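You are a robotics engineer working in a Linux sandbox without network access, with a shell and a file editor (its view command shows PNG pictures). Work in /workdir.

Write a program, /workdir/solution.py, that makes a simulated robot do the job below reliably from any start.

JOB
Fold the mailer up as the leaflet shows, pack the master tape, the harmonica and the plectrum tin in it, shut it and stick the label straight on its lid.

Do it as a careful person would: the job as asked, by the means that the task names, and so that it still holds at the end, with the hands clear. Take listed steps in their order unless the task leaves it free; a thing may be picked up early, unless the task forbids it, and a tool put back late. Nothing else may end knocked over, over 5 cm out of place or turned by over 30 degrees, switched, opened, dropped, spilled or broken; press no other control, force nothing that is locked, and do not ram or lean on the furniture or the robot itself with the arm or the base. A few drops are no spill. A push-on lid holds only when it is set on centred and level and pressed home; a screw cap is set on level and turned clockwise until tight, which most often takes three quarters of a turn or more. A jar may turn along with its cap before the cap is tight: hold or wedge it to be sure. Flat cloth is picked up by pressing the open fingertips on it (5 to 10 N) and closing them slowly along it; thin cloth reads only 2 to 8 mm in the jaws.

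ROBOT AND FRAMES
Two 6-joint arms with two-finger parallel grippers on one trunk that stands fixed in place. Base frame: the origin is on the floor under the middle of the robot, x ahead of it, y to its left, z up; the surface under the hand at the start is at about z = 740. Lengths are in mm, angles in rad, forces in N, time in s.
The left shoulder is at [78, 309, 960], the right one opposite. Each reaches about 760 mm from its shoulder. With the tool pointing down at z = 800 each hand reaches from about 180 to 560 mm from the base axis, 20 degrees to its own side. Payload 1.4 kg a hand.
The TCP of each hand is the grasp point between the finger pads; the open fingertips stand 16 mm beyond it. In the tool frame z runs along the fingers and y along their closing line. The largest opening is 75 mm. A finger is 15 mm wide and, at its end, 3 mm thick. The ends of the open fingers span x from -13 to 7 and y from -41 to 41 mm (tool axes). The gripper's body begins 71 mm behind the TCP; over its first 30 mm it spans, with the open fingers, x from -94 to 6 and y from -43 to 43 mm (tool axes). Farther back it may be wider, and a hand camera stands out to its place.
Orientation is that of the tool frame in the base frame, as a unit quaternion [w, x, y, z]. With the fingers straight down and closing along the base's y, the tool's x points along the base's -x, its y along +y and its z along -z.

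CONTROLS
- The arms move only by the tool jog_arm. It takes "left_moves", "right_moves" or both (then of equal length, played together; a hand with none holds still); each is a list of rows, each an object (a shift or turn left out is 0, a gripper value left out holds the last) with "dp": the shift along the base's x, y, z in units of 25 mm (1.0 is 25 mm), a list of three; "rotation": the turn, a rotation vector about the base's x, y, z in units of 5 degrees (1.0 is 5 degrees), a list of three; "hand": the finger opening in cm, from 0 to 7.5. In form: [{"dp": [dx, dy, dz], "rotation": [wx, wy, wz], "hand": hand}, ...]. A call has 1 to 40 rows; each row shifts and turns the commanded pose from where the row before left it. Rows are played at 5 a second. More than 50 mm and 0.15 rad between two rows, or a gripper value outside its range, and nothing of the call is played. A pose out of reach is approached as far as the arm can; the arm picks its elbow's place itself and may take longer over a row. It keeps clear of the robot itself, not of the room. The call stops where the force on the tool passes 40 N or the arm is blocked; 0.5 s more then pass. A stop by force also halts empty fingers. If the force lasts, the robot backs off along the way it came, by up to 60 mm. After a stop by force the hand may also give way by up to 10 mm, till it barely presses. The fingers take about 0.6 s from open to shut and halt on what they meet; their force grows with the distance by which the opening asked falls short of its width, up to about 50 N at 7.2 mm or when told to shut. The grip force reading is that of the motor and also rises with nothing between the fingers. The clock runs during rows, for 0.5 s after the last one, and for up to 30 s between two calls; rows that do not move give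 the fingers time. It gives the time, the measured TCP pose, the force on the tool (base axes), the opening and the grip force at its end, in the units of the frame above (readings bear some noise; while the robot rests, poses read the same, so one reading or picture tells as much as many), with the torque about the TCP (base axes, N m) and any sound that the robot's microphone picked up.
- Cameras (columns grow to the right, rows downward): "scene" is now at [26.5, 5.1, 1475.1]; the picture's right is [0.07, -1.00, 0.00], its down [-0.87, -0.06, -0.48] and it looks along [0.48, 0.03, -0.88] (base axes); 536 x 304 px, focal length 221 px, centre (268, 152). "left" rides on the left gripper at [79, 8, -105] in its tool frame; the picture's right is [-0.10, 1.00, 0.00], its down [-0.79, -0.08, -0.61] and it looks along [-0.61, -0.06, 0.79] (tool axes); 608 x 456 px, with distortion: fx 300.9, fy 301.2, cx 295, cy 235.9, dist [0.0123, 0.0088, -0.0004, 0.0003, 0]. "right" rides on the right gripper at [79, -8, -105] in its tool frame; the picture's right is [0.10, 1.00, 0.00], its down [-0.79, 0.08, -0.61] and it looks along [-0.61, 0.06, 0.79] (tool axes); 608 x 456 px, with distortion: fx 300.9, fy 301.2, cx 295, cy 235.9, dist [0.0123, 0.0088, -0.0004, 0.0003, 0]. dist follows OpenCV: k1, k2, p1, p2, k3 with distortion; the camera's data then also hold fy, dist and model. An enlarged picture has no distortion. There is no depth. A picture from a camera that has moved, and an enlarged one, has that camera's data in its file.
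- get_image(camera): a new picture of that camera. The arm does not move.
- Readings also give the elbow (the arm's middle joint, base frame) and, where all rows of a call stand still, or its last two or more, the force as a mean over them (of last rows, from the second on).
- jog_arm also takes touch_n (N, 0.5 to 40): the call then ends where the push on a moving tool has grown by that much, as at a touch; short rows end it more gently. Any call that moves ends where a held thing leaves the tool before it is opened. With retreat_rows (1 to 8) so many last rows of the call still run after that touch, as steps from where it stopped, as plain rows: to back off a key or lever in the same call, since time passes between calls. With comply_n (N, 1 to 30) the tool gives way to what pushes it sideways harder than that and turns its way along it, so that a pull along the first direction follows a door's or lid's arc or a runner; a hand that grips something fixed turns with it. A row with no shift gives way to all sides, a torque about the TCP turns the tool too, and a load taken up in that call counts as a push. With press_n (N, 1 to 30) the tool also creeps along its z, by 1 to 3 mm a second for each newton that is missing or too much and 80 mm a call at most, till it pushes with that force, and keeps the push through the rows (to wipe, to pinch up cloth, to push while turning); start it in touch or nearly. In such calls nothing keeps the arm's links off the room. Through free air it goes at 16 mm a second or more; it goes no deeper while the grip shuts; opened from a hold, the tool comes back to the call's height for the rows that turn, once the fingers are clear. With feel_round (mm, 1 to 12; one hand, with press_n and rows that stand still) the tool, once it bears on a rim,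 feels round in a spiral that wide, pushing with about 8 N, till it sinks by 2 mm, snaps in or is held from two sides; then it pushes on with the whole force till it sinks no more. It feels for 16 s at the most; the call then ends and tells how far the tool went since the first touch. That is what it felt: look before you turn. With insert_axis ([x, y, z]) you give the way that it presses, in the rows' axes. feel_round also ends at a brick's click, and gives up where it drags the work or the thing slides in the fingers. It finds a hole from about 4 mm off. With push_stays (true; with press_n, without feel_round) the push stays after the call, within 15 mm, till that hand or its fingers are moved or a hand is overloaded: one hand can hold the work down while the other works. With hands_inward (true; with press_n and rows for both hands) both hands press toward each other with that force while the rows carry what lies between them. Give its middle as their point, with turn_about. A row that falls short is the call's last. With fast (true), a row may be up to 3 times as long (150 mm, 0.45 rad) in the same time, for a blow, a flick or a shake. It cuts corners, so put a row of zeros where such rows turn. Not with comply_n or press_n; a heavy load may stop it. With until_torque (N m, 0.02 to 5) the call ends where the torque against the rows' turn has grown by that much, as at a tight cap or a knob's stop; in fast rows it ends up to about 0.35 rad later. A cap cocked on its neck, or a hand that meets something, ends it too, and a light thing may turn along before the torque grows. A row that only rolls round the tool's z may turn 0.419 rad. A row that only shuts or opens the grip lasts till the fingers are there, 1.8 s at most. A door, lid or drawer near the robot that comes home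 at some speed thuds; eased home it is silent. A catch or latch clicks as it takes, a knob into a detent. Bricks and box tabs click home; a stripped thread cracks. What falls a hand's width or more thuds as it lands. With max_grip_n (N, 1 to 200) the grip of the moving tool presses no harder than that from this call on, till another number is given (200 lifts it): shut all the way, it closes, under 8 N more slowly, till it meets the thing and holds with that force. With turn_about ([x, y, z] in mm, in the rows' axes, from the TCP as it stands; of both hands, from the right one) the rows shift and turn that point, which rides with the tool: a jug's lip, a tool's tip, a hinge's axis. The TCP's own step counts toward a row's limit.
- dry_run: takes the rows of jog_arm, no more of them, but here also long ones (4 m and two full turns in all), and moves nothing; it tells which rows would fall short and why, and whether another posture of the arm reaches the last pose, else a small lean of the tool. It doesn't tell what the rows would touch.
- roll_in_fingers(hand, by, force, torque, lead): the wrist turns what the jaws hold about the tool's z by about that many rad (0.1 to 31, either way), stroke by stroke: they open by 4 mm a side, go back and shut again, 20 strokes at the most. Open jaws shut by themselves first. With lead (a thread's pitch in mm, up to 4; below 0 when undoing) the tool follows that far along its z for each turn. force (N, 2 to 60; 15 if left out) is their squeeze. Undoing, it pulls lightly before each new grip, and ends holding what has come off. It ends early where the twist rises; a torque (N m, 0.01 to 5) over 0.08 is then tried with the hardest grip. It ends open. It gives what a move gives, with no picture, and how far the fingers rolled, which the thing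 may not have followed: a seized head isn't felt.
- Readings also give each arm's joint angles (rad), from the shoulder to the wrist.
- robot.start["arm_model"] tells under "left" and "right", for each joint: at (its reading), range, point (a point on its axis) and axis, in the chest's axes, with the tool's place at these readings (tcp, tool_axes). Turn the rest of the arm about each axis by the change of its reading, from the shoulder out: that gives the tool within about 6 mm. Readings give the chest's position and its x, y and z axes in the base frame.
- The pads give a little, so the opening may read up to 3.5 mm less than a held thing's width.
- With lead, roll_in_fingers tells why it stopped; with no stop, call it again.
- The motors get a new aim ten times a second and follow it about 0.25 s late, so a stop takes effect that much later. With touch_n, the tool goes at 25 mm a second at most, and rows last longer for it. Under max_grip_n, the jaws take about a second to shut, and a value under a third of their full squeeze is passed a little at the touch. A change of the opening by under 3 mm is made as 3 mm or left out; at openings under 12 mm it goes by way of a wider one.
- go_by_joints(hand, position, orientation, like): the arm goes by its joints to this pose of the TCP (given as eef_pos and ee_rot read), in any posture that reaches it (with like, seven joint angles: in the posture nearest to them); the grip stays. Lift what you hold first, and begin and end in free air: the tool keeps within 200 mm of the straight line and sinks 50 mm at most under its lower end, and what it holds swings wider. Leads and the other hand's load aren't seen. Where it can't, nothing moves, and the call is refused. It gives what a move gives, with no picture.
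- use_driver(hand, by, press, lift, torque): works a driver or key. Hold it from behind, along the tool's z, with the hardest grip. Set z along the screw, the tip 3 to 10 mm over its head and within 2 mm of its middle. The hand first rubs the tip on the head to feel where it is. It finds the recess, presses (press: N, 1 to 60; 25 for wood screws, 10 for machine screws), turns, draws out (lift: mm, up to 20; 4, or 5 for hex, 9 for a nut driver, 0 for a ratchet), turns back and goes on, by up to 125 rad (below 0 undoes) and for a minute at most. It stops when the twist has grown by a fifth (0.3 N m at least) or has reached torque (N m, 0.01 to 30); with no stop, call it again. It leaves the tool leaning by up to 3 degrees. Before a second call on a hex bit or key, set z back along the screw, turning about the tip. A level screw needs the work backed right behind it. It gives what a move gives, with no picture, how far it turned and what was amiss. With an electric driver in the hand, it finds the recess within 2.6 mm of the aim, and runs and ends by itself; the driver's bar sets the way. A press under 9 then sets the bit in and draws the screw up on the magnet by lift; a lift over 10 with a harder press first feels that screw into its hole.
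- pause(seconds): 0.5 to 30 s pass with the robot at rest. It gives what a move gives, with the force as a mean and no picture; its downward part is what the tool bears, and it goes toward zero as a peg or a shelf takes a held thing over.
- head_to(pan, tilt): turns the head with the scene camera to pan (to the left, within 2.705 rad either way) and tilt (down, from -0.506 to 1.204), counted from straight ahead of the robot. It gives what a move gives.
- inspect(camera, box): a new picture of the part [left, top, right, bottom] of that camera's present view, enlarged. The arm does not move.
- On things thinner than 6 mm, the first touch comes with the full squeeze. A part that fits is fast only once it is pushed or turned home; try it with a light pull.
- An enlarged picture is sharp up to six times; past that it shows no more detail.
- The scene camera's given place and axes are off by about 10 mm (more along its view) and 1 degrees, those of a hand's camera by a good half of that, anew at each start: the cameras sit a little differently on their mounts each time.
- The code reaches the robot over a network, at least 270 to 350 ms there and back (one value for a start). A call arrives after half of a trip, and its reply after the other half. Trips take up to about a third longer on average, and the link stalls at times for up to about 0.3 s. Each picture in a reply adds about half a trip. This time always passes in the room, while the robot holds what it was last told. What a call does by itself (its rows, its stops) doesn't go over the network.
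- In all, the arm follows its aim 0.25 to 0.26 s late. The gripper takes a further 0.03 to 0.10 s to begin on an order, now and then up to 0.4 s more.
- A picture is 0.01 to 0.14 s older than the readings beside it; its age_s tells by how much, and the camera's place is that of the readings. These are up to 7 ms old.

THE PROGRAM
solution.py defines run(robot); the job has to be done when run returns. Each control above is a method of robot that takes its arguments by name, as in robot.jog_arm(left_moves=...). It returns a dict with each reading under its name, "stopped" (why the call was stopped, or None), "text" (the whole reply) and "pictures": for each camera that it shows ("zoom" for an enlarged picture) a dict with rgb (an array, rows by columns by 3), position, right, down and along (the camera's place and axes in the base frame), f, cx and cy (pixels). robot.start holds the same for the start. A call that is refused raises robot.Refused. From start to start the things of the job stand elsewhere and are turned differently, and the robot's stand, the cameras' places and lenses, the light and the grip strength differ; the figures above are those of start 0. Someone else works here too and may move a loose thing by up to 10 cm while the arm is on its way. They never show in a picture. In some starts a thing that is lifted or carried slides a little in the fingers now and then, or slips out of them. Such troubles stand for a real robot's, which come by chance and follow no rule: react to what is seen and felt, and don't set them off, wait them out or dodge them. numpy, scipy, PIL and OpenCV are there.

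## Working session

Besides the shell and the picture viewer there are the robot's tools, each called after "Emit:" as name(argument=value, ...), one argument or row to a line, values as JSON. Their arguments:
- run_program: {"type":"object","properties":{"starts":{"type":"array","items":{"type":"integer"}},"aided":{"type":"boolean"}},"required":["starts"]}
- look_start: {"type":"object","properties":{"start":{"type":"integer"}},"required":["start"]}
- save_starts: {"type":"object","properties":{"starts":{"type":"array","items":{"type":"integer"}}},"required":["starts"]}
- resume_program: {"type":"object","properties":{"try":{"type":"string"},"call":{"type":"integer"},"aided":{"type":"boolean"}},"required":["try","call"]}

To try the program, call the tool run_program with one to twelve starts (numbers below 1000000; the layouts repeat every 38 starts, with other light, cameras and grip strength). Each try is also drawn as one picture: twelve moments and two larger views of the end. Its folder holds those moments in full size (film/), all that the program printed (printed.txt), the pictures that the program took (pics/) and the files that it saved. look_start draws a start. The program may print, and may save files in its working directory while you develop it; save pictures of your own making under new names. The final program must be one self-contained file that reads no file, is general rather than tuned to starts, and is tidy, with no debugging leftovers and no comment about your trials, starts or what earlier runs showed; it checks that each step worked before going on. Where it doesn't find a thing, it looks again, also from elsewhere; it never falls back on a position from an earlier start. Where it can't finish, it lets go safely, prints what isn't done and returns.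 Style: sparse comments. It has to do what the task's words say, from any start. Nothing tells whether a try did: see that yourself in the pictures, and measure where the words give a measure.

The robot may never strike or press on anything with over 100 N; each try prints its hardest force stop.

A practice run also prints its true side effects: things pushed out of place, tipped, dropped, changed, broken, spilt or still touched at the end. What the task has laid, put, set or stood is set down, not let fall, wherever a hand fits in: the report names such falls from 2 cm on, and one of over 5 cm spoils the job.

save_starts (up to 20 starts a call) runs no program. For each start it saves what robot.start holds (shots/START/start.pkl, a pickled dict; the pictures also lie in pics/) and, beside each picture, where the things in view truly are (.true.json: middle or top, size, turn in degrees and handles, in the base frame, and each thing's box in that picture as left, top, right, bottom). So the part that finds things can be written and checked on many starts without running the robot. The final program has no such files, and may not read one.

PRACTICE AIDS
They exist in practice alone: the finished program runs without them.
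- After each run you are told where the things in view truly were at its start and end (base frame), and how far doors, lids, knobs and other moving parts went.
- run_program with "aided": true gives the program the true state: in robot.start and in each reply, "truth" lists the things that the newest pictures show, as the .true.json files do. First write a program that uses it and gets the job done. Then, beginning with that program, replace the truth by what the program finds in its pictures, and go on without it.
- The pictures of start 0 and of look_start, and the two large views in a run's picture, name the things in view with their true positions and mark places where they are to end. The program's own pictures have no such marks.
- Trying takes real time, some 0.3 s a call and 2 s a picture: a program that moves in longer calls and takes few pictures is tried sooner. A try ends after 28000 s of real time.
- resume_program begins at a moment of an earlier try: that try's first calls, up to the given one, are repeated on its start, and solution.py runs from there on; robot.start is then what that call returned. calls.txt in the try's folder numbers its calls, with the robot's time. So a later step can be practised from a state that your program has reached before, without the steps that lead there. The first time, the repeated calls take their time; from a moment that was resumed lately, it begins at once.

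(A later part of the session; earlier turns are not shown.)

```bash
cd /workdir && cat rig.py geo.py
```

```text
import re
from arm import *
from scipy.optimize import least_squares
from scipy.spatial import cKDTree

DOWN = np.array([0, 0, -1.])
UP = -DOWN
BODY = np.array([155, 865.])
LEVER = np.array([450, 450, 380, 250, 200, 100.])


class Failed(Exception):
    pass


def log(*a):
    pass


class Rig:
    """Motion and pictures, in a frame in which the table top is level at z = TABLE."""
    clicks = 0

    def __init__(self, robot):
        self.robot, self.reply = robot, robot.start
        self.left, self.right = self.arms = [Arm(h, robot.start) for h in HANDS]
        self.head = View(robot.start['pictures']['scene'])
        self.head_fix, self.woods, self.things = np.eye(4), {}, {}

    def call(self, name, **arguments):
        reply = getattr(self.robot, name)(**arguments)
        self.clicks += str(reply.get('heard')).count('click')
        return reply

    def move(self, goals, speed=30, spin=7, grip=None, push=None, rest=0, **options):
        """Lead the arms through lists of true poses, openings and fingertip forces; speed and spin are mm and degrees a row."""
        grip, push = grip or {}, push or {}
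        goals = {a: [g] if isinstance(g, np.ndarray) else list(g) for a, g in goals.items()}
        for a in (*grip, *push):
            goals.setdefault(a, [a.aim])
        forces = {a: np.reshape(push.get(a, a.push), (-1, 3)).astype(float) for a in goals}
        paths, pushes, marks = {a: [] for a in goals}, {a: [] for a in goals}, [0]
        for i in range(max(map(len, goals.values()))):
            legs = {a: (g[min(i, len(g) - 1)], forces[a][min(i, len(forces[a]) - 1)]) for a, g in goals.items()}
            n = int(np.ceil(max(max(*np.array(gap(a.aim, T)) / (speed, spin), np.linalg.norm(F - a.push) / 4, .5)
                                for a, (T, F) in legs.items()) - 1e-6))
            for a, (T, F) in legs.items():
                paths[a] += [between(a.aim, T, (k + 1) / n) for k in range(n)]
                pushes[a] += [a.push + (F - a.push) * (k + 1) / n for k in range(n)]
                a.aim, a.push = T, F
            marks.append(marks[-1] + n)
        openings = {a: np.interp(range(marks[-1] + 1), marks, [a.grip, *g]) if np.ndim(g) else [g] for a, g in grip.items()}
        for a in grip:
            a.grip = openings[a][-1]
        return self.play({a: a.rows(paths[a], pushes[a]) for a in goals}, openings, max(rest, any(map(np.ndim, grip.values()))), **options)

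    def play(self, plans, openings, rest=0, **options):
        """Send commanded poses and openings to the robot. A flap that slips out of the jaws ends a call; the rest is then sent anew."""
        count = max(map(len, plans.values()))
        steps = [{a: (p[min(i, count - 1)], openings[a][i] if i < len(openings.get(a, ())) else None) for a, p in plans.items()}
                 for i in range(count + rest)]
        while steps:
            rows, owners = {a: [] for a in steps[0]}, []
            for i, step in enumerate(steps):
                n = int(max(max(np.array(gap(a.command, T)) / (49, 8.5)) for a, (T, _) in step.items())) + 1
                if len(owners) + n > 40:
                    break
                owners += [i] * n
                for a in rows:
                    T, width = step.get(a, (a.command, None))
                    row = {'dp': ((T[:3, 3] - a.command[:3, 3]) / 25 / n).round(5).tolist(),
                           'rotation': (np.degrees(rotvec(T[:3, :3] @ a.command[:3, :3].T)) / 5 / n).round(5).tolist()}
                    rows[a] += [row if width is None else dict(row, hand=float(np.clip(width, 0, 75)) / 10)] * n
                    a.command = T
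            self.reply = self.call('jog_arm', **{a.hand + '_moves': r for a, r in rows.items()}, **options)
            stopped = self.reply['stopped']
            short = [a for a in rows if a.hand + ' hand out of reach' in self.reply['text']]
            slipped = stopped and 'held thing left' in stopped and not short and not any(len(a.load) for a in self.arms)
            if slipped:
                row = re.search(r'row (\d+)', stopped)
                steps = steps[owners[min(int(row[1]) if row else 40, len(owners)) - 1]:]
                steps[0] = {**{a: (a.command, None) for a in self.arms}, **steps[0]}
            else:
                steps = steps[owners[-1] + 1:]
            for a in self.arms:
                if stopped or a in short:
                    a.command, a.lost = read_pose(self.reply, a.hand), True
                a.read(self.reply)
                if (stopped or a in short) and not slipped:
                    a.aim, a.way, a.push = a.at, np.zeros(6), np.zeros(3)
            if (stopped or short) and not slipped:
                raise Failed(stopped or 'a hand could not get to its aim')

    def resync(self, a):
        """In free air: give the arm an absolute aim, so that its commanded pose is known again."""
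        T = read_pose(self.reply, a.hand)
        x, y, z, w = Rot.from_matrix(T[:3, :3]).as_quat()
        self.reply = self.call('go_by_joints', hand=a.hand, position=T[:3, 3].tolist(), orientation=[w, x, y, z],
                               like=list(self.reply[a.hand + '_joint angles']))
        a.command, a.lost = T, False
        a.read(self.reply)

    def swing(self, goals, **options):
        """Go straight in joint space."""
        paths = {}
        for a, T in goals.items():
            q0, q1 = ik(a.hand, a.aim)[0], ik(a.hand, T)[0]
            paths[a] = [chain(a.hand, q0 + (q1 - q0) * t)[2] for t in np.linspace(0, 1, 5)[1:]]
        return self.move(paths, **{'speed': 45, 'spin': 8, **options})

    def travel(self, a, goal, obstacles, opening=None, **options):
        """Go through free air, round the obstacles and the other arm."""
        if a.lost:
            self.resync(a)
        other = self.arms[a is self.left]
        tree = cKDTree(np.vstack([obstacles, arm_points(other.hand, ik(other.hand, other.aim)[0], other.opening)]))
        width = max(a.opening, opening or 0)
        stops = [ik(a.hand, T)[0] for T in (a.aim, goal)]

        def room(q):
            p = np.vstack([arm_points(a.hand, q, width), apply(chain(a.hand, q)[2], a.load)])
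            return min(tree.query(p, distance_upper_bound=40)[0].min(), p[:, 2].min() - TABLE, (p[:, ::2] - BODY).max(1).min())

        def span(p, q):
            return np.linalg.norm((p - q) * LEVER)
        ends = [(q, room(q)) for q in stops]

        @lru_cache(None)
        def clear(i, j):
            way = np.linspace(stops[i], stops[j], int(span(stops[i], stops[j]) / 20) + 2)[1:-1]
            return all(room(q) > min(35, *(r - 4 + span(q, end) / 8 for end, r in ends)) for q in way)
        route, dice = (0, 1), np.random.default_rng(0)
        while not all(clear(*sorted(leg)) for leg in zip(route, route[1:])):
            if len(stops) > 150:
                raise Failed('the %s arm found no free way' % a.hand)
            for _ in range(60):
                q = stops[0] + (stops[1] - stops[0]) * dice.random() + dice.normal(size=6) * dice.uniform(20, 130) / LEVER.clip(250)
                if min((q - Q_LOW).min(), (Q_HIGH - q).min(), q[2] - .4) > .12 and room(q) > 38:
                    stops.append(q)
            routes = sorted(((0, i, j, 1) for i in range(len(stops)) for j in range(len(stops))),
                            key=lambda r: sum(span(stops[i], stops[j]) for i, j in zip(r, r[1:])))
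            route = next((r for r in routes if all(clear(*sorted(leg)) for leg in zip(r, r[1:]))), route)
        way = [q for i, j in zip(route, route[1:]) if i != j for q in np.linspace(stops[i], stops[j], int(span(stops[i], stops[j]) / 80) + 2)[1:]]
        log('travel', a.hand, route, len(stops), round(sum(span(stops[i], stops[j]) for i, j in zip(route, route[1:]))), [round(min(r, 99)) for _, r in ends])
        return self.move({a: [chain(a.hand, q)[2] for q in way]}, grip=None if opening is None else {a: opening}, **{'speed': 42, 'spin': 8, **options})

    def grip(self, a, opening, rest=3, **options):
        self.play({a: [a.command]}, {a: [opening]}, rest, **options)
        a.grip = opening

    def lead(self, a, steps, most=4., stray=22, **options):
        """Go through (pose, expected force) steps, and learn from each miss what force the work really takes."""
        extra = np.zeros(3)
        for T, push in steps:
            for _ in range(3):
                self.move({a: T}, push={a: push + extra}, rest=1, **options)
                miss = apply(T, TIP) - apply(a.at, TIP)
                log('lead', miss, extra, self.angles())
                if np.linalg.norm(miss) > stray:
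                    raise Failed('the %s hand was held off its way' % a.hand)
                extra = extra + .6 * np.linalg.solve(a.compliance(a.q) + np.eye(3), miss)
                extra *= most / max(np.linalg.norm(extra), most)
                if np.linalg.norm(miss) < 6:
                    break

    def look(self, camera, box=None):
        if box is None:
            reply = self.call('get_image', camera=camera)
        else:
            reply = self.call('inspect', camera=camera, box=[float(b) for b in box])
        view = View(next(iter(reply['pictures'].values())))
        if camera == 'scene':
            view.T = view.T @ self.head_fix
        else:
            a = self.arms[HANDS.index(camera)]
            view.T = a.at @ a.lens()
        hidden = np.zeros(view.size[::-1], np.uint8)
        parts = [block((100, 168), (-350, 350), (TABLE, 855))] * (camera == 'scene')
        for a in self.arms:
            hand = [apply(a.at, p) for p in hand_parts(a.opening)]
            parts += hand[:-3] if a.hand == camera else hand + a.links()
        for p in parts:
            if apply(inv(view.T), p)[:, 2].min() > 5:
                cv2.fillConvexPoly(hidden, cv2.convexHull(view.project(p).clip(-5e3, 5e3).astype(np.int32)), 1)
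        view.hidden = cv2.dilate(hidden, np.ones((9, 9), np.uint8))
        if camera not in self.woods:
            self.woods[camera] = view.wood_tint(grid((360, -450), (760, 450), 8, TABLE))
        view.wood = self.woods[camera]
        return view

    def turn_head(self, pan, tilt):
        self.call('head_to', pan=pan, tilt=tilt)
        self.head = self.look('scene')
        return self.head

    def zoom(self, points, margin=10):
        """An enlarged picture from the head that holds these points."""
        uv = self.head.project(np.array(points))
        lo, hi = uv.min(0) - margin, uv.max(0) + margin
        return self.look('scene', [*np.maximum(lo, 0), *np.minimum(hi, self.head.size)])


def grid(lo, hi, step, z):
    X, Y = np.meshgrid(np.arange(lo[0], hi[0], step), np.arange(lo[1], hi[1], step))
    return np.stack([X, Y, np.full(X.shape, z)], -1)


def level(x, y, yaw, z=TABLE):
    return pose((x, y, z), rz(np.radians(yaw)))


def yaw_of(T):
    return np.degrees(np.arctan2(T[1, 0], T[0, 0]))


def wrap(angle, period=360):
    return (angle + period / 2) % period - period / 2


def park_pose(a):
    return pose((250, 420 * a.side, 1000), tool_axes(DOWN, (-1, 0, 0)))
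from rig import *

EDGE = np.array([-7, 2.8, 13.])


def axes(out, near, spin, side=1):
    """Fingers down, camera toward -y; then spun, leaned toward -y and leaned outward (degrees)."""
    out, near, spin = np.radians([out * side, near * side ** 0, spin * side])
    return ry(out) @ rx(near) @ rz(spin) @ tool_axes(DOWN, (0, -1, 0))


def flap_axes(lean, twist, spin, way):
    lean, twist, spin = np.radians([lean, twist * way, spin * way])
    return ry(lean) @ rx(twist) @ rz(spin) @ tool_axes(DOWN, (0, -way, 0))


def placed(frame, point, R, tip=TIP):
    R = frame[:3, :3] @ R
    return pose(apply(frame, point) - R @ tip, R)


def crease(box, x, y, outward):
    return box @ level(x, y, outward, 1.5)


def polar(angle, r, y=0., behind=0.):
    return ry(-np.radians(angle)) @ (r, y, -behind)
```

```bash
cd /workdir && cat see.py room.py cal.py
```

```text
from geo import *
from collections import namedtuple

Thing = namedtuple('Thing', 'name size inside ring')
TAPE = Thing('master tape', (80, 58, 16), dict(red=1, white=.3, grey=.3, brown=.3, maroon=.2), dict(red=1))
TIN = Thing('plectrum tin', (60, 46, 16), dict(green=1, yellow=1, teal=.2, white=.1, grey=.1), dict(green=1, teal=.3))
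HARMONICA = Thing('harmonica', (100, 27, 18), dict(white=1, grey=1, yellow=.8, brown=.8, dark=.3), dict(white=1, grey=1, red=1, green=1, dark=.7))
LABEL = Thing('label', (64, 90, 0), dict(white=1, grey=-.2), dict(white=1, teal=.3))
TRAY = Thing('tray', (138, 298, 8), dict(purple=1, red=.5, green=.5, white=.2, grey=.2, yellow=.3, brown=.2), dict(purple=1, maroon=1))


def corners(thing):
    x, y, z = np.array(thing.size) / 2
    return block((-x, x), (-y, y), (-z, z))


def search(view, thing, z, near, reach):
    """The best place for a level thing whose middle is at height z, and how well it matches there."""
    step, half = min(thing.size[:2]) / 16, np.array(thing.size[:2]) / 2
    n = int(np.linalg.norm(half) / step) + 8
    points = grid(np.subtract(near[:2], reach + n * step), np.add(near[:2], reach + n * step), step, z + thing.size[2] / 2)
    uv = view.project(points)
    inside, ring = ((view.sample(view.weighed(**w), uv) * view.inside(uv)).astype('f4') for w in (dict(thing.inside, other=-.5), thing.ring))
    cells = grid((-n, -n), (n + 1, n + 1), 1, 0) * step
    best = (-9,)
    for yaw in range(0, 180, 6):
        out = (np.abs(cells @ rz(np.radians(yaw)))[..., :2] - half).max(-1) / step
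        a, b = ((mask / mask.sum()).astype('f4') for mask in (out < 0, (out > 3) & (out < 6)))
        _, value, _, (i, j) = cv2.minMaxLoc(cv2.matchTemplate(inside, a, cv2.TM_CCORR) - cv2.matchTemplate(ring, b, cv2.TM_CCORR))
        best = max(best, (value, *points[j + n, i + n, :2], yaw))
    return level(*best[1:], z), best[0]


def fit_block(view, thing, state, sigma, reaches=(12, 8, 5, 3, 3)):
    """Fit the outline of a block to its colours; returns its pose and the share of the outline that agrees."""
    image = np.sign(view.weighed(**dict(thing.inside, other=-1)))
    sigma, box = np.array(sigma, float), corners(thing)
    x = np.zeros(len(sigma))
    for reach in reaches:
        T = state(x * sigma)
        scale = view.f[0] / apply(inv(view.T), T[:3, 3])[2]
        hull = box[cv2.convexHull(view.project(apply(T, box)).astype('f4'), returnPoints=False)[:, 0]]
        pairs = [(p + (q - p) * t, unit(q - p)) for p, q in zip(hull, np.roll(hull, -1, 0)) if np.any(p != q)
                 for t in np.linspace(.12, .88, int(np.linalg.norm(q - p) / 4))]
        points, ways = np.array(pairs).transpose(1, 0, 2)
        uv = view.project(apply(T, points))
        d = view.project(apply(T, points + ways)) - uv
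        n = d[:, ::-1] * (1, -1) / np.linalg.norm(d, axis=1, keepdims=True)
        line = uv[:, None] + np.linspace(-reach, reach, 21)[:, None] * scale * n[:, None]
        profile = view.sample(image, line) * view.inside(line)
        ok = (profile != 0).mean(1) > .9
        if ok.sum() < 8:
            return T, 0
        seen = uv + profile.mean(1, keepdims=True) * reach * scale * n

        def errors(y):
            return np.sum((view.project(apply(state(y * sigma), points)) - seen) * n, 1)[ok] / scale
        x = least_squares(lambda y: np.r_[errors(y), y], x, loss='soft_l1', f_scale=reach / 4).x
    return state(x * sigma), np.sum(np.abs(errors(x)) < 2) / max(ok.sum(), .6 * len(ok))


def spot(view, thing, z, near, reach):
    T, match = search(view, thing, z, near, reach)
    T, share = fit_block(view, thing, lambda x: T @ level(*x, 0), (15, 15, 15))
    return T, match, share
from see import *

MIDDLE = np.array([450., 0])


class Mailer:
    def __init__(self, T, angles=()):
        self.T, self.angles = T, dict(angles)

    def outlines(self):
        return [apply(self.T @ P, [(x, y, 0) for x, y in PANELS[n][3]]) for n, P in panel_poses(self.angles).items()]

    def points(self):
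        return np.vstack(self.outlines())

    def cloud(self):
        return np.vstack([apply(self.T @ P, CLOUDS[n]) for n, P in panel_poses(self.angles).items()])


def teal_score(view):
    return (2 * view.teal.astype('f4') - 1) * (view.hidden == 0)


def seek(view, m, reach, turn):
    """Coarse search for the mailer in its present shape; returns the share of it that shows teal."""
    step, n, eye = 5, 90, view.T[:3, 3]
    points = grid(m.T[:2, 3] - reach - n * step, m.T[:2, 3] + reach + n * step, step, TABLE)
    uv = view.project(points)
    score = (view.sample(teal_score(view), uv) * view.inside(uv)).astype('f4')
    best = (-np.inf,)
    for yaw in yaw_of(m.T) + np.arange(-turn, turn + 1, 4):
        shape = np.zeros((2 * n + 1, 2 * n + 1), np.uint8)
        for p in Mailer(level(*m.T[:2, 3], yaw), m.angles).outlines():
            shadow = eye + (p - eye) * (TABLE - eye[2]) / (p[:, 2:] - eye[2]) - m.T[:3, 3]
            cv2.fillPoly(shape, [np.round((shadow[:, :2] / step + n) * 8).astype(np.int32)], 1, shift=3)
        _, value, _, (i, j) = cv2.minMaxLoc(cv2.matchTemplate(score, shape.astype('f4'), cv2.TM_CCORR))
        best = max(best, (value, value / shape.sum(), *points[j + n, i + n, :2], yaw))
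    m.T = level(*best[2:])
    return best[1]


def find_table(view):
    """The frame of the table top and its extents."""
    tint = np.abs(view.tint - view.wood)
    wood = (tint[..., 0] < .14) & (tint[..., 1] < .035) & (tint[..., 2] < .45)
    score = np.where(wood, 1, view.weighed(-.7, teal=0, white=0, purple=0)).astype('f4')
    cells, best = grid((-450, -1100), (800, 1100), 10, 0), (-1e9,)
    for yaw in range(-20, 21, 2):
        uv = view.project(apply(level(*MIDDLE, yaw), cells))
        S = view.sample(score, uv) * view.inside(uv) - .01
        sums = (S[70:150].sum(0).cumsum(), 45), (S[:, 35:85].sum(1).cumsum(), 110)
        (x0, x1), (y0, y1) = [(c[:k].argmin() + 1, k + c[k:].argmax()) for c, k in sums]
        best = max(best, (S[y0:y1, x0:x1].sum(), yaw, *cells[y0, x0, :2], *cells[y1, x1, :2]))
    return level(*MIDDLE, best[1]), np.array(best[2:4]), np.array(best[4:])


def find_leaflet(view):
    points = grid((300, -600), (1000, 600), 10, TABLE)
    uv = view.project(points)
    white = (view.sample(view.weighed(white=1), uv) > .5) & view.inside(uv)
    _, parts, stats, _ = cv2.connectedComponentsWithStats(cv2.morphologyEx(white.astype(np.uint8), cv2.MORPH_OPEN, np.ones((2, 2))))
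    leaflet = np.isin(parts, 1 + np.flatnonzero(stats[1:, cv2.CC_STAT_AREA] > 200))
    front = points[leaflet & (leaflet.cumsum(1) < 3)]
    return np.vstack([front + (z / 6, 0, z) for z in range(0, 400, 15)])


def survey(rig, view):
    frame, lo, hi = rig.table = find_table(view)
    sides = [((hi[0], hi[0] + 1), (lo[1], hi[1]))] + [((lo[0], hi[0]), (y, y + 1)) for y in (lo[1] - 30, hi[1])]
    rig.things['walls'] = apply(frame, np.vstack([filled(block(x, y, (0, 600)), 30) for x, y in sides]))
    rig.things['leaflet'] = find_leaflet(view)


def on_table(rig, points):
    """How far the points lie inside the table's edge."""
    frame, lo, hi = rig.table
    p = apply(inv(frame), points)[..., :2]
    return np.minimum(p - lo, hi - p).min(-1)


def solid(T, x, y, height):
    return apply(level(*T[:2, 3], yaw_of(T)), filled(block(x, y, (0, height)), 10))


def note_tray(rig, T):
    rig.tray, rig.things['tray'] = T, solid(T, (-70, 70), (-150, 150), 22)


def note_label(rig, T):
    rig.label = T if T[0, 1] > 0 else T @ level(0, 0, 180, 0)
    rig.things['feeder'] = np.vstack([solid(rig.label, (-60, 60), (-20, 98), 75), apply(rig.label, filled(corners(LABEL), 10))])


def obstacles(rig, *without):
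    return np.vstack([np.zeros((0, 3))] + [p for name, p in rig.things.items() if name not in without])
from plan import *


def calibrate_head(rig, m):
    """Fit the head camera and the flat blank to each other."""
    box, uv = m.T, rig.head.project(m.points())
    lo, hi = np.maximum(uv.min(0) - 8, 0), np.minimum(uv.max(0) + 8, rig.head.size)
    mid = (lo[1] + hi[1]) / 2
    views = [rig.look('scene', (lo[0], top, hi[0], bottom)) for top, bottom in ((lo[1], mid), (mid, hi[1]))]
    x, _, good, total = fit(views, lambda x: (box @ level(*x[:3], 0), {}, [v.T @ nudge(x[3:]) for v in views]),
                            [30, 30, 10, 6, 6, 10, .7, .7, .7], (30, 20, 12, 8, 5, 3, 3))
    log('head', x, good, total)
    if good < .6 * total or good < 150:
        return False
    rig.head_fix, rig.head.T, m.T = rig.head_fix @ nudge(x[3:]), rig.head.T @ nudge(x[3:]), box @ level(*x[:3], 0)
    return True


def viewing_pose(target, distance, R):
    return pose(np.array(target) - R @ (np.array([79, 0, -105]) + distance * np.array([-.61, 0, .79])), R)


def sight_blank(rig, a, box):
    view = rig.look(a.hand)
    A = view.T @ inv(a.mount)
    x, C, good, total = fit([view], lambda x: (box, {}, [A @ nudge(x) @ a.mount]), [12] * 3 + [4] * 3,
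                            (40, 30, 20, 10, 6, 4, 3, 3) if len(a.sightings) < 2 else (24, 14, 8, 4, 3, 3))
    log('sight', a.hand, x, good, total)
    if good > .6 * total and good > 90:
        a.sightings.append((a.q, a.slack, A @ nudge(x), np.linalg.cholesky(C + np.diag([.3] * 3 + [.07] * 3) ** 2)))
        refit_arm(a)


def sight_fingers(rig, a):
    """Find the open fingertips in the hand's own picture: that ties the camera to them."""
    view = rig.look(a.hand, (165, 160, 425, 290))
    points, ways = [], []
    for s in (-1, 1):
        edge = (np.array([(6, 5.7, -6), (6, 2.5, 14.5), (6, 0, 16), (-4, 0, 16), (-24, 0, -4)]) + (0, a.opening / 2, 0)) * (1, s, 1)
        for i, n in ((0, 8), (2, 4), (3, 8)):
            points += [edge[i] + (edge[i + 1] - edge[i]) * t for t in np.linspace(.2, .8, n)]
            ways += [unit(edge[i + 1] - edge[i]) * s] * n
    points, ways = np.array(points), np.array(ways)
    light, x = np.log(view.smooth.mean(-1) + 6), np.zeros(6)

    def pixels(x, p=points):
        return view.project(p, a.mount @ nudge(x * MODEL_SIGMA[12:18]))

    def misses(x):
        return np.sum((pixels(x) - seen) * n, 1)
    for reach in (36, 24, 14, 8, 4, 4):
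        uv = pixels(x)
        d = pixels(x, points + ways) - uv
        n = d[:, ::-1] * (-1, 1) / np.linalg.norm(d, axis=1, keepdims=True)
        steps = np.arange(-reach - 2, reach + 2.1, .5)
        profile = view.sample(light, uv[:, None] + steps[:, None] * n[:, None])
        rise = np.minimum(profile[:, 6:-2] - profile[:, 2:-6], 1) * (profile[:, :-8] < view.wood[2] - .35)
        seen, keep = uv + steps[4:-4][rise.argmax(1), None] * n, rise.max(1) > .12
        for _ in range(3):
            weights = keep / (2 + 8 * (misses(x) / reach) ** 2)
            x = least_squares(lambda x: np.r_[misses(x) * weights, x], x).x
    keep &= np.abs(misses(x)) < 2.5
    log('fingers', a.hand, x * MODEL_SIGMA[12:18], keep.sum(), len(keep))
    if keep.mean() > .8:
        a.fingers = (view.f, view.c, points[keep], seen[keep], n[keep])
        a.model[12:18] = x * MODEL_SIGMA[12:18]


def refit_arm(a):
    def errors(y):
        m = MODEL_MEAN + y * MODEL_SIGMA
        out = [y]
        if a.fingers:
            f, c, points, seen, n = a.fingers
            p = apply(inv(a.lens(m)), points)
            out.append(np.sum((p[:, :2] / p[:, 2:] * f + c - seen) * n, 1) / 4)
        for q, way, seen, L in a.sightings:
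            E = inv(seen) @ a.true_pose(q, way, m) @ a.lens(m) @ inv(a.mount)
            out.append(np.linalg.solve(L, np.r_[E[:3, 3], np.degrees(rotvec(E[:3, :3]))]))
        return np.concatenate(out)
    before = a.at
    result = least_squares(errors, (a.model - MODEL_MEAN) / MODEL_SIGMA, loss='soft_l1', f_scale=2.5, max_nfev=6)
    a.model = MODEL_MEAN + result.x * MODEL_SIGMA
    a.aim = a.at @ inv(before) @ a.aim
    return result.cost


def calibrate_arm(rig, m, a):
    """Look at the flat blank from many postures and fit the arm's errors."""
    centre, tree = apply(m.T, (0, 30, 0)), cKDTree(obstacles(rig))
    away = unit(centre - (60, 300 * a.side, TABLE))
    a.sightings = []
    for lean, tilt, roll, distance in ((0, 0, 0, 300), (10, 30, -50, 240), (-35, 20, -80, 230), (-40, -30, 10, 200),
                                       (0, -35, 70, 230), (-25, 10, 95, 220), (5, 40, 30, 230), (-5, -10, -30, 190),
                                       (-45, 35, 40, 210), (-20, -35, -70, 230)):
        for shrink, short in sorted(product((1, .8, .6, .4), (0, 50, 100, 150, 200)), key=lambda o: o[1] / 240 - o[0]):
            R = rz(np.arctan2(away[1], away[0])) @ rot((0, 1, 0), lean * shrink) @ rot((1, 0, 0), tilt * shrink) @ rot(UP, roll * shrink)
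            T = viewing_pose(centre - short * away, distance, R @ tool_axes(DOWN, (-1, 0, 0)))
            T[2, 3] += max(0, TABLE + 110 - apply(T, hand_points(0))[:, 2].min())
            if room_at(tree, a, T, margin=30) > 15 and (T[:3, :3] @ (-.61, 0, .79))[2] < -.55:
                go(rig, m, a, T, 0 if a.fingers else 75, rest=1)
                if not a.fingers:
                    sight_fingers(rig, a)
                sight_blank(rig, a, m.T)
                break
    go(rig, m, a, park_pose(a), rest=1)
    log('arm', a.hand, len(a.sightings), refit_arm(a), a.model[:18])
    return len(a.sightings) >= 5


def refine(m, views, free, slop):
    k = 3 + len(free)

    def state(x):
        angles = {**m.angles, **{n: m.angles.get(n, 0) + d for n, d in zip(free, x[3:])}}
        return m.T @ level(*x[:3], 0), angles, [v.T @ nudge(x[k + 6 * i:]) for i, v in enumerate(views)]
    loose = [s for i in range(len(views)) for s in ([1.5] * 3 + [.4] * 3 if i else [1] * 3 + [.1] * 3)]
    x, C, good, total = fit(views, state, [*slop, *free.values(), *loose], (30, 20, 12, 7, 4, 3))
    m.T, m.angles, _ = state(x)
    log('locate', m.T[:2, 3], yaw_of(m.T), {n: round(m.angles[n]) for n in free}, 'moved', x[:3], 'sd', np.sqrt(np.diag(C))[:k], good, total)
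    return good / max(total, 40)


def locate(rig, m, free=None, slop=(8, 8, 3), hands=HANDS):
    """Fit the mailer's place, and the angles of the free panels, to new pictures; returns how far it was from where it was thought."""
    for again in range(3):
        seen = Mailer(m.T, m.angles)
        if again:
            for a in rig.arms * (again - 1):
                go(rig, m, a, park_pose(a), rest=1)
            seek(rig.look('scene'), seen, 150, 60)
        if refine(seen, [rig.zoom(seen.points()), *map(rig.look, hands)], free or {}, slop) > .5:
            moved = np.linalg.norm(seen.points() - Mailer(m.T, seen.angles).points(), axis=1).max()
            m.T, m.angles = seen.T, seen.angles
            log('   truth', rig.truth.get('mailer', {}).get('centre'), rig.truth.get('mailer', {}).get('yaw'), rig.angles())
            return moved
    raise Failed('the mailer could not be made out')


def slide(rig, m, end, poses):
    for a, p in poses.items():
        go(rig, m, a, raised(p[0], 70), 0, rest=1)
    if locate(rig, m) < 20:
        drag(rig, poses)
        m.T = end
        stand_by(rig, m, *poses)
        locate(rig, m, slop=(20, 20, 8))


def slide_blank(rig, m, goal):
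    slide(rig, m, *press_spots(rig, m, slide_path(rig, m, goal)))


def slide_by_floor(rig, m, goal):
    path = [m.T, *slide_path(rig, m, goal)[:7]]
    touch = inv(m.T) @ tip_pose(apply(m.T, (0, -5, 2)), hand_axes(rig.left, 42))
    slide(rig, m, path[-1], {rig.left: [T @ touch for T in path]})


def bring(rig, m, mover, options, *steps):
    """Move the mailer until there is room round it for these steps."""
    goal, best = place_for(rig, m, options, *steps)
    for _ in range(12):
        shift, turn = gap(m.T, goal)
        if shift < 50 and turn < 9 and (shift < 8 and turn < 3 or place_for(rig, m, [(0, m.T)], *steps)[1] > min(best, 22) - 5):
            return
        mover(rig, m, goal)
    raise Failed('the mailer could not be slid into place')
```

```bash
cd /workdir && cat plan.py task.py
```

```text
from room import *
from copy import copy
from itertools import product

ROOM = 25
PRESS_SPOTS = np.array([(x, y, 2) for x, y in both_sides([(190, 0), (135, 0), (85, -85), (85, 85), (80, 185), (30, 255), (35, -85), (35, 160), (50, 0)])])


def hand_axes(a, out=0, near=0, spin=0):
    """Fingers down, camera toward the robot; then spun, leaned toward the robot and leaned to the arm's own side."""
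    out, near, spin = np.radians([out * a.side, near, spin * a.side])
    return rx(-out) @ ry(-near) @ rz(-spin) @ tool_axes(DOWN, (-1, 0, 0))


def tip_pose(point, R, tip=TIP):
    return pose(np.array(point, float) - R @ tip, R)


def raised(T, by):
    return pose(UP * by) @ T


def backed(T, by):
    return T @ pose((0, 0, -by))


def go(rig, m, a, T, opening=None, **options):
    rig.travel(a, T, np.vstack([m.cloud(), obstacles(rig)]), opening, **options)


def stand_by(rig, m, *arms):
    for a in arms or rig.arms:
        go(rig, m, a, tip_pose((270, 270 * a.side, TABLE + 190), hand_axes(a, 10, 0, 50)), rest=1)


def room_at(tree, a, T, opening=0, push=0 * UP, margin=0):
    """The least room in mm that a hand has: to things, to the robot's body and, at 3 mm a degree, to the joints' limits."""
    q, play = a.joints_for(T)
    u, hand = q + a.yielding(q, push), hand_points(round(opening))
    return min(3 * np.degrees(min(play, (u - Q_LOW).min(), (Q_HIGH - u).min())),
               (apply(chain(a.hand, u)[2], hand)[:, ::2] - BODY).max(1).min() + 12,
               tree.query(apply(T, hand), distance_upper_bound=ROOM + margin)[0].min() - margin)


class Cramped(Exception):
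    pass


class Phantom(Arm):
    at = property(lambda self: self.aim)


class Rehearsal:
    """Stands in for the rig: moves nothing, and keeps the least room that a piece of work leaves."""

    def __init__(self, rig, m, tree, needed):
        vars(self).update(vars(rig), things=dict(rig.things), m=m, tree=tree, needed=needed, room=ROOM, heard=0)
        self.left, self.right = self.arms = [copy(a) for a in rig.arms]
        for a in self.arms:
            a.__class__ = Phantom

    @property
    def clicks(self):
        self.heard += 2
        return self.heard

    def angles(self): return ''
    def zoom(self, *a, **k): pass
    look = show = watch = zoom

    def note(self, room):
        self.room = min(self.room, room)
        if self.room <= self.needed:
            raise Cramped

    def move(self, goals, grip=None, push=None, **_):
        for a, opening in (grip or {}).items():
            self.grip(a, np.max(opening))
        for a, poses in goals.items():
            poses, pushes = np.reshape(poses, (-1, 4, 4)), np.reshape((push or {}).get(a, a.push), (-1, 3))
            for i, T in enumerate(poses):
                a.aim, a.push = T, pushes[min(i, len(pushes) - 1)]
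                self.note(room_at(self.tree, a, T, a.opening, a.push))

    def travel(self, a, goal, _, opening=None, **__):
        self.move({a: goal}, {a: a.opening if opening is None else opening}, {a: 0 * UP})

    def lead(self, a, steps, **_):
        self.move({a: [T for T, _ in steps]}, push={a: [F for _, F in steps]})

    def grip(self, a, opening, *_, **__):
        a.opening = opening


def choose(rig, m, work, options, things=None):
    """Rehearse the work for (cost, arguments) options; returns the arguments that leave most room for their cost, and that room."""
    tree, best = cKDTree(obstacles(rig) if things is None else things), (-np.inf, None, None)
    for cost, arguments in sorted(options, key=lambda o: o[0]):
        if ROOM - cost <= best[0]:
            break
        trial = Rehearsal(rig, Mailer(m.T, m.angles), tree, best[0] + cost)
        try:
            work(trial, trial.m, *arguments)
            best = (trial.room - cost, arguments, trial.room)
        except Cramped:
            pass
    return best[1:]


def places(x, y, yaw):
    return [(np.linalg.norm((dx, dy / 2, 4 * turn)) / 8, level(x + dx, y + dy, yaw + turn))
            for dx, dy, turn in product(range(-45, 46, 15), range(-160, 161, 20), (-10, -5, 0, 5, 10))]


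def place_for(rig, m, options, *steps):
    """Where the mailer should stand for these steps, and the room that it leaves there."""
    def work(rig, m, T):
        m.T = T
        rig.note(on_table(rig, T[:3, 3]) - 40)
        rig.note(rig.tree.query(m.cloud()[::2], distance_upper_bound=ROOM)[0].min() + 5)
        for step in steps:
            step(rig, m)
    (T,), room = choose(rig, m, work, [(cost, (T,)) for cost, T in options])
    log('place', len(options), T[:2, 3], yaw_of(T), 'room', room)
    return T, room


def slide_path(rig, m, goal):
    """Poses that lead the mailer to the goal, turning it about its middle, clear of the things round it."""
    shape = apply(inv(m.T), m.cloud())[::3]
    middle, tree = shape.mean(0) * (1, 1, 0), cKDTree(obstacles(rig, 'walls'))
    ends, paths = [apply(T, middle)[:2] for T in (m.T, goal)], []
    least = wrap(yaw_of(goal) - yaw_of(m.T))
    for turn in (least, least - 360 * np.sign(least))[:1 + (abs(least) > 100)]:
        yaws = yaw_of(m.T) + np.linspace(0, turn, int(max(abs(turn) / 9, gap(goal, m.T)[0] / 30)) + 3)

        def poses(x):
            return [level(*p, yaw) @ pose(-middle) for p, yaw in zip([*x.reshape(-1, 2), ends[1]], yaws[1:])]

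        def costs(x):
            near = [np.maximum(25 - tree.query(apply(T, shape), distance_upper_bound=25)[0], 0) for T in poses(x)]
            return np.r_[np.diff([ends[0], *x.reshape(-1, 2), ends[1]], axis=0).ravel(), np.linalg.norm(near, 4, axis=1)]
        result = least_squares(costs, np.linspace(*ends, len(yaws))[1:-1].ravel(), diff_step=3e-3, max_nfev=8)
        paths.append((result.cost + 20 * abs(turn), poses(result.x)))
    return min(paths, key=lambda p: p[0])[1]


def pressing(a, p):
    """The shut fingers lean so that the edge of one pad lies on the card."""
    x, y = p[0] - 60, p[1] * a.side - 300
    heading = np.clip(np.degrees(np.arctan2(y, x)) - np.interp(np.hypot(x, y), (200, 500), (90, 0)), -90, 15)
    return tip_pose(p, rot(UP, (heading + 90) * a.side) @ hand_axes(a, 42))


def press_spots(rig, m, path):
    """How far along the path two fingertips can lead the flat blank in one go, and their poses on the way."""
    tree = cKDTree(obstacles(rig))
    tracks = np.array([apply(T, PRESS_SPOTS) for T in (m.T, *path[:6])])

    def room(a, p):
        T = pressing(a, p)
        strain = np.linalg.norm(a.compliance(ik(a.hand, T)[0], 0 * TIP) @ (11 * DOWN))
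        return min(room_at(tree, a, T, 0, 11 * DOWN), on_table(rig, p) - 10, 15 - (strain - STRAIN) / 4)
    fits = [np.minimum.accumulate([[room(a, p) for p in track] for track in tracks]) for a in rig.arms]
    apart = np.minimum.accumulate(tracks[:, :, None, 1] - tracks[:, None, :, 1])
    worth = np.minimum(np.minimum(fits[0][:, :, None], fits[1][:, None]), 15) * 20 + np.linalg.norm(PRESS_SPOTS[:, None] - PRESS_SPOTS, axis=2)
    worth = (worth + apart.clip(None, 250) / 3 + 40 * np.arange(len(worth))[:, None, None])[1:]
    for n, i, j in zip(*np.unravel_index(np.argsort(-worth, None), worth.shape)):
        if apart[n + 1, i, j] > 40 and all(hand_gap(rig, *map(pressing, rig.arms, track[[i, j]])) > 45 for track in tracks[:n + 2]):
            log('spots', n + 1, len(path), PRESS_SPOTS[i], PRESS_SPOTS[j], fits[0][n + 1, i], fits[1][n + 1, j], apart[n + 1, i, j])
            return path[n], {a: [pressing(a, p) for p in tracks[:n + 2, k]] for a, k in zip(rig.arms, (i, j))}
    raise Failed('the hands found no room on the blank')


def hand_gap(rig, *poses):
    left, right = (arm_points(a.hand, ik(a.hand, T)[0], 0) for a, T in zip(rig.arms, poses))
    return cKDTree(left).query(right, distance_upper_bound=60)[0].min()


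def drag(rig, poses, force=11, mu=.5):
    """Press the fingertips on the card and slide it over the table."""
    ways = {a: [unit(d + 1e-6) for d in np.gradient([apply(T, TIP) for T in p], axis=0)] for a, p in poses.items()}
    rig.move({a: raised(p[0], 14) for a, p in poses.items()}, speed=20)
    rig.move({a: [p[0]] * 2 for a, p in poses.items()}, push={a: [DOWN * 0, DOWN * force] for a in poses}, speed=6, rest=1)
    rig.move(poses, push={a: force * (DOWN + mu * np.array(ways[a])) for a in poses}, speed=11, rest=2)
    rig.move({a: [raised(p[-1], z) for z in (0, 6, 70)] for a, p in poses.items()}, push={a: [DOWN * 2, DOWN * 0] for a in poses}, speed=20)
from cal import *


def hold(rig, a, T, force=16):
    rig.move({a: raised(T, 14)}, speed=20)
    rig.move({a: [T, T]}, push={a: [DOWN * 0, DOWN * force]}, speed=6, rest=1)


def let_go(rig, a, *then):
    rig.move({a: [a.aim, raised(a.aim, 8), *then]}, push={a: [DOWN * 2, DOWN * 0]}, speed=20)


def flap_normal(F, angle):
    return F[:3, :3] @ polar(angle + 90, 1)


def over_edge(F, way, reach, y):
    return placed(F, (reach + 10, y, 70), flap_axes(9, -10, 7, way), EDGE * (1, way, 1))


def get_under(rig, a, F, way, reach, y):
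    """Press a fingertip against the edge of a flat flap, then twist it: friction lifts the flap and the tip's corner gets under it."""
    tip, inward = EDGE * (1, way, 1), -F[:3, 0]

    def at(x, z, lean, twist=-10, spin=7):
        return placed(F, (x, y, z), flap_axes(lean, twist, spin, way), tip)

    def felt():
        x, _, z = apply(inv(F) @ a.at, tip)
        return np.hypot(x, z), z
    for lean, low in ((9, -1.5), (5, -3), (13, -3), (9, -5)):
        rig.move({a: at(reach + 11, 16, lean)}, speed=20)
        rig.move({a: [at(reach + 9, z, lean) for z in (8, low)]}, push={a: [0 * UP, DOWN]}, speed=5)
        rig.move({a: at(reach - 3, low, lean)}, push={a: 3 * inward + 1.5 * DOWN}, rest=1)
        r, table = felt()
        if abs(r - reach) < 10:
            rig.move({a: at(r, table, lean)}, push={a: 5.5 * inward + 1.5 * DOWN}, rest=1)
            r, table = felt()
            steps = [(3, lean, 2, 7), (6.5, lean, 16, 7), (10.5, lean, 30, 5), (13.5, 19, 30, 2), (17.5, 28, 28, 2)]
            rig.move({a: [at(np.sqrt(r * r - z * z), table + z, *turns) for z, *turns in steps]}, push={a: 5.5 * inward}, speed=6, spin=6)
            log('under', r - reach, table, felt()[0] - r, rig.angles())
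            if felt()[0] > r - 9:
                return rig.move({a: at(np.sqrt(r * r - 32 * 32), 32, 42, 25, 2)}, push={a: 4.5 * inward}, speed=6, spin=6)
        else:
            log('no edge', r - reach, table)
        rig.move({a: [raised(a.aim, 6), at(reach + 15, 35, lean)]}, push={a: 0 * UP}, speed=15)
    raise Failed('a flap could not be lifted')


def sweep(rig, a, F, way, steps, **options):
    """Push a flap round its crease; a step is (angle, radius, place along the crease, lean, twist, force)."""
    poses = [placed(F, polar(angle, r, y, 2), flap_axes(lean, twist, 0, way)) for angle, r, y, lean, twist, _ in steps]
    rig.move({a: poses}, push={a: [flap_normal(F, s[0]) * s[5] for s in steps]}, **options)
    log('sweep', steps[-1], rig.angles())


def fold_back_wall(rig, m):
    L, R = rig.arms
    F = crease(m.T, 0, 56.5, 90)
    rest = tip_pose(apply(m.T, (0, -12, 2)), hand_axes(L, 55))
    go(rig, m, L, raised(rest, 70), 0)
    go(rig, m, R, over_edge(F, 1, 245, 5), 0)
    hold(rig, L, rest, 18)
    get_under(rig, R, F, 1, 245, 5)
    sweep(rig, R, F, 1, [(14, 234, 5, 58, 22, 0), (24, 228, 5, 68, 20, 0), (36, 220, 5, 70, 15, 1), (50, 212, 5, 72, 15, 1), (63, 200, 5, 72, 15, 1)], speed=16)
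    sweep(rig, R, F, 1, [(63, 130, 5, 72, 15, 1), (66, 62, 5, 68, 15, 3), (90, 60, 5, 56, 15, 5), (115, 60, 5, 48, 15, 7), (141, 60, 5, 42, 15, 10)], speed=12, rest=85)
    sweep(rig, R, F, 1, [(115, 60, 5, 48, 15, 3), (90, 60, 5, 56, 15, 0), (60, 70, 5, 62, 15, 0), (40, 140, 5, 55, 15, 0)], speed=15)
    let_go(rig, L, raised(rest, 70))
    m.angles['back'] = 84


def fold_front_wall(rig, m):
    """Rock the blank back by its standing lid to get a finger under the front wall, then fold that."""
    L, R = rig.arms
    F, B = crease(m.T, 0, -56.5, -90), crease(m.T, 0, 56.5, 90)
    rest = tip_pose(apply(m.T, (35, 13, 2)), hand_axes(R, 3, 24))

    def lid(turned, r=220):
        return placed(B, polar(m.angles['back'] + turned, r, -25, -3), flap_axes(4, 22, 0, 1))

    def edge(r, z, lean=18):
        return placed(F, (r, -28, z), flap_axes(lean, 20, 0, -1))
    go(rig, m, L, edge(84, 50), 0)
    go(rig, m, R, lid(9, 270), 0)
    rig.move({R: lid(9), L: edge(84, 9)}, speed=20)
    rig.move({R: lid(-33)}, speed=10, rest=2)
    log('rocked', rig.angles()); rig.zoom(m.points())
    rig.move({L: edge(55, 9, 36)}, speed=10, spin=5)
    rig.move({R: [lid(0), lid(9, 270)]}, speed=12)
    go(rig, m, R, pose(m.T[:3, :3] @ (10, -22, 60)) @ rest)
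    hold(rig, R, rest, 14)
    log('held', rig.angles())
    sweep(rig, L, F, -1, [(22, 57, -28, 46, 20, 2), (45, 57, -25, 52, 20, 3), (65, 56, -22, 52, 10, 3.5), (90, 56, -22, 53, 0, 4), (115, 56, -22, 54, 0, 6), (141, 56, -22, 55, 0, 10)], speed=10, rest=85)
    sweep(rig, L, F, -1, [(115, 56, -22, 54, 0, 3), (90, 56, -22, 50, 0, 0), (60, 70, -22, 40, 0, 0), (60, 130, -22, 25, 0, 0)], speed=15)
    m.angles['front'] = 82
    stand_by(rig, m, L)
    let_go(rig, R, pose(m.T[:3, :3] @ (20, -5, 95)) @ rest)


def carry(rig, m, path):
    """Slide the mailer along by its front wall."""
    R = rig.right
    F = crease(m.T, 0, -56.5, -90)
    grasp = inv(m.T) @ placed(F, polar(m.angles['front'], 44, 40), flap_axes(3, 26, 0, -1))
    above = pose(-45 * grasp[:3, 2]) @ grasp
    go(rig, m, R, m.T @ above, 40)
    rig.move({R: m.T @ grasp}, speed=12, rest=1)
    rig.grip(R, 0, 3)
    log('pinch', R.opening, rig.angles())
    rig.move({R: [B @ grasp for B in path]}, speed=15, spin=5, rest=1)
    m.T = path[-1]
    rig.grip(R, 36, 2)
    rig.move({R: m.T @ above})


def side_frame(m, a):
    """The crease of the side wall on this arm's side; y runs toward the lid on the right, toward the front on the left."""
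    return crease(m.T, -83.3 * a.side, 0, 90 + 90 * a.side)


def fold_ear(rig, m, a, end):
    F, way = side_frame(m, a), -a.side
    wall = m.angles['back' if end > 0 else 'front']
    root = 56.5 + 18 / np.tan(np.radians(wall))

    def at(angle, r=37, behind=3):
        x, _, y = polar(angle, r, 0, behind)
        turns = ((53, 53, 50, 48), (15, 17, 27, 34), (0, -3, -17, -26)) if end > 0 else ((55,) * 4, (11, 18, 18, 5), (0,) * 4)
        lean, twist, spin = (np.interp(angle, (0, 60, 115, 154), v) for v in turns)
        return placed(F, (x - 3.3, (root - y) * end * way, 17), flap_axes(lean, twist, spin, way), (6 if end > 0 else np.interp(angle, (60, 120), (-4, 6)), 0, 16))

    def push(angle, force):
        x, _, y = polar(angle + 90, force)
        return F[:3, :3] @ (x, -y * end * way, 0)
    clear = 16 if end > 0 else 24
    go(rig, m, a, raised(at(0, 85, clear), 25), 0)
    rig.move({a: [at(0, 70, clear), at(0, 39, clear - 6)]}, speed=15)
    steps = [(0, 0), (20, 1), (45, 1.6), (70, 1.8), (95, 2), (120, 2.2), (154, 2.3)]
    rig.move({a: [at(angle) for angle, _ in steps]}, push={a: [push(*s) for s in steps]}, speed=9, rest=20)
    log('ear', rig.angles())
    rig.move({a: [at(120), at(95), at(70), raised(at(30, 80, 0), 15)]}, push={a: [push(120, 1), push(95, 0)]}, speed=15)
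    m.angles[('bear' if end > 0 else 'fear') + a.hand[0].upper()] = 82
    log('ear', rig.angles())


def hold_floor(rig, m, a, x=-50, force=20):
    rest = tip_pose(apply(m.T, (x * a.side, -7, 2)), hand_axes(a, 36, 0, 90))
    go(rig, m, a, pose(m.T[:3, :3] @ (-20 * a.side, -5, 60)) @ rest, 0)
    hold(rig, a, rest, force)


def roll_side_wall(rig, m, a):
    F, way = side_frame(m, a), -a.side
    y, m.clicks = -14 * way, rig.clicks
    go(rig, m, a, over_edge(F, way, 145.4, 0), 0)
    get_under(rig, a, F, way, 145.4, 0)
    sweep(rig, a, F, way, [(28, 134, 0, 58, 24, .5), (48, 128, y, 62, 22, .8), (70, 124, y, 60, 22, 1), (90, 121, y, 54, 25, 1)], speed=14)

    def jaws(angle, lean, opening, r=50):
        """The inner fingertip on the inner wall, which has turned by this angle from the upright."""
        top = polar(90, 71) + polar(90 + angle / 2, 6.8)
        return placed(F, top + polar(90 + angle, r, y, 1.5), flap_axes(lean, 25, 0, way), (1, way * opening / 2, 16))
    steps = [(22, 52, 40), (45, 48, 74), (70, 37, 74), (90, 28, 68), (112, 17, 58), (135, 10, 46), (158, 4, 29), (178, 0, 11)]
    rig.move({a: [jaws(*s) for s in steps]}, grip={a: [s[2] for s in steps]},
             push={a: [DOWN * np.interp(s[0], (45, 90, 135, 178), (1, 2, 2, 0)) for s in steps]}, speed=7, spin=4)
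    rig.grip(a, 0, 4)
    log('squeezed', a.opening, rig.angles())
    m.angles.update({k + a.hand[0].upper(): 90 for k in ('outer', 'top', 'inner', 'fear', 'bear')})


def astride(m, a, z, lean=0):
    """The jaws over this arm's side wall, tilted so that the gripper's rail comes down on its top."""
    return placed(side_frame(m, a), (-3.4, -16 * a.side, z), flap_axes(lean, 41, 0, -a.side), (6, 0, 16))


def latch_side_wall(rig, m, a):
    """Squeeze the wall together, then press its top flat and rock the hand until both tabs have clicked."""
    def latched():
        return rig.clicks >= m.clicks + 2
    for _ in range(3):
        rig.grip(a, 25, 2)
        rig.move({a: astride(m, a, 22)}, push={a: 0 * UP}, speed=8, rest=1)
        rig.grip(a, 0, 4)
        rig.grip(a, 0, 2, max_grip_n=3)
        a.contact = RAIL
        rig.move({a: astride(m, a, 14)}, push={a: DOWN * 6}, speed=5)
        for lean in (0, -4, -8, -8) * 3:
            rig.move({a: astride(m, a, 9, lean)}, push={a: DOWN * 18}, speed=5, rest=3)
            log('latch', lean, a.opening, rig.clicks - m.clicks, rig.angles())
            if latched():
                break
        rig.move({a: astride(m, a, 9)}, push={a: DOWN * 12}, grip={a: 0}, rest=3, max_grip_n=200)
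        if latched():
            m.angles.update(front=86, back=86)
            return
    raise Failed('the %s wall did not click home' % a.hand)


def shift_by_wall(rig, m, a, goal):
    rig.move({a: astride(m, a, 11)}, push={a: 0 * UP})
    m.T = goal
    rig.move({a: astride(m, a, 11)}, speed=12, spin=4)
    rig.move({a: astride(m, a, 9)}, push={a: DOWN * 16}, rest=1)


def straighten_back(rig, m, a, x=-10):
    """Push the back wall upright from behind."""
    F, way = side_frame(m, a), -a.side

    def at(angle, x=x, lean=76, twist=7):
        y, _, z = polar(angle, 48, 0, 1.5)
        return placed(F, (x, (56.5 + y) * way, z), flap_axes(lean, twist, 4, way), (6, 0, 16))
    start = m.angles['back'] - 13
    go(rig, m, a, at(start, 45, 62, 16), 0)
    rig.move({a: [at(start, 15), at(start), at(80), at(95)]}, push={a: [0 * UP, 0 * UP, -m.T[:3, 1], -3 * m.T[:3, 1]]}, speed=8, rest=8)
    log('straight', rig.angles())
    rig.move({a: [at(85), at(76), at(68)]}, push={a: [-m.T[:3, 1], 0 * UP]}, speed=4)
    rig.move({a: [at(68, 15), at(68, 45, 62, 16)]}, speed=15)
    m.angles['back'] = 83
    log('straight', rig.angles())


def straighten_front(rig, m, a):
    F, y = crease(m.T, 0, -56.5, -90), -58 * a.side
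    start = m.angles['front'] - 14
    go(rig, m, a, placed(F, polar(start, 90, y), flap_axes(30, 15, 0, a.side)), 0)
    sweep(rig, a, F, a.side, [(start, 55, y, 30, 15, 0), (94, 55, y, 26, 15, 2.5)], speed=8, rest=12)
    sweep(rig, a, F, a.side, [(65, 55, y, 30, 15, 0), (65, 90, y, 30, 15, 0)], speed=10)
    m.angles['front'] = 83
```

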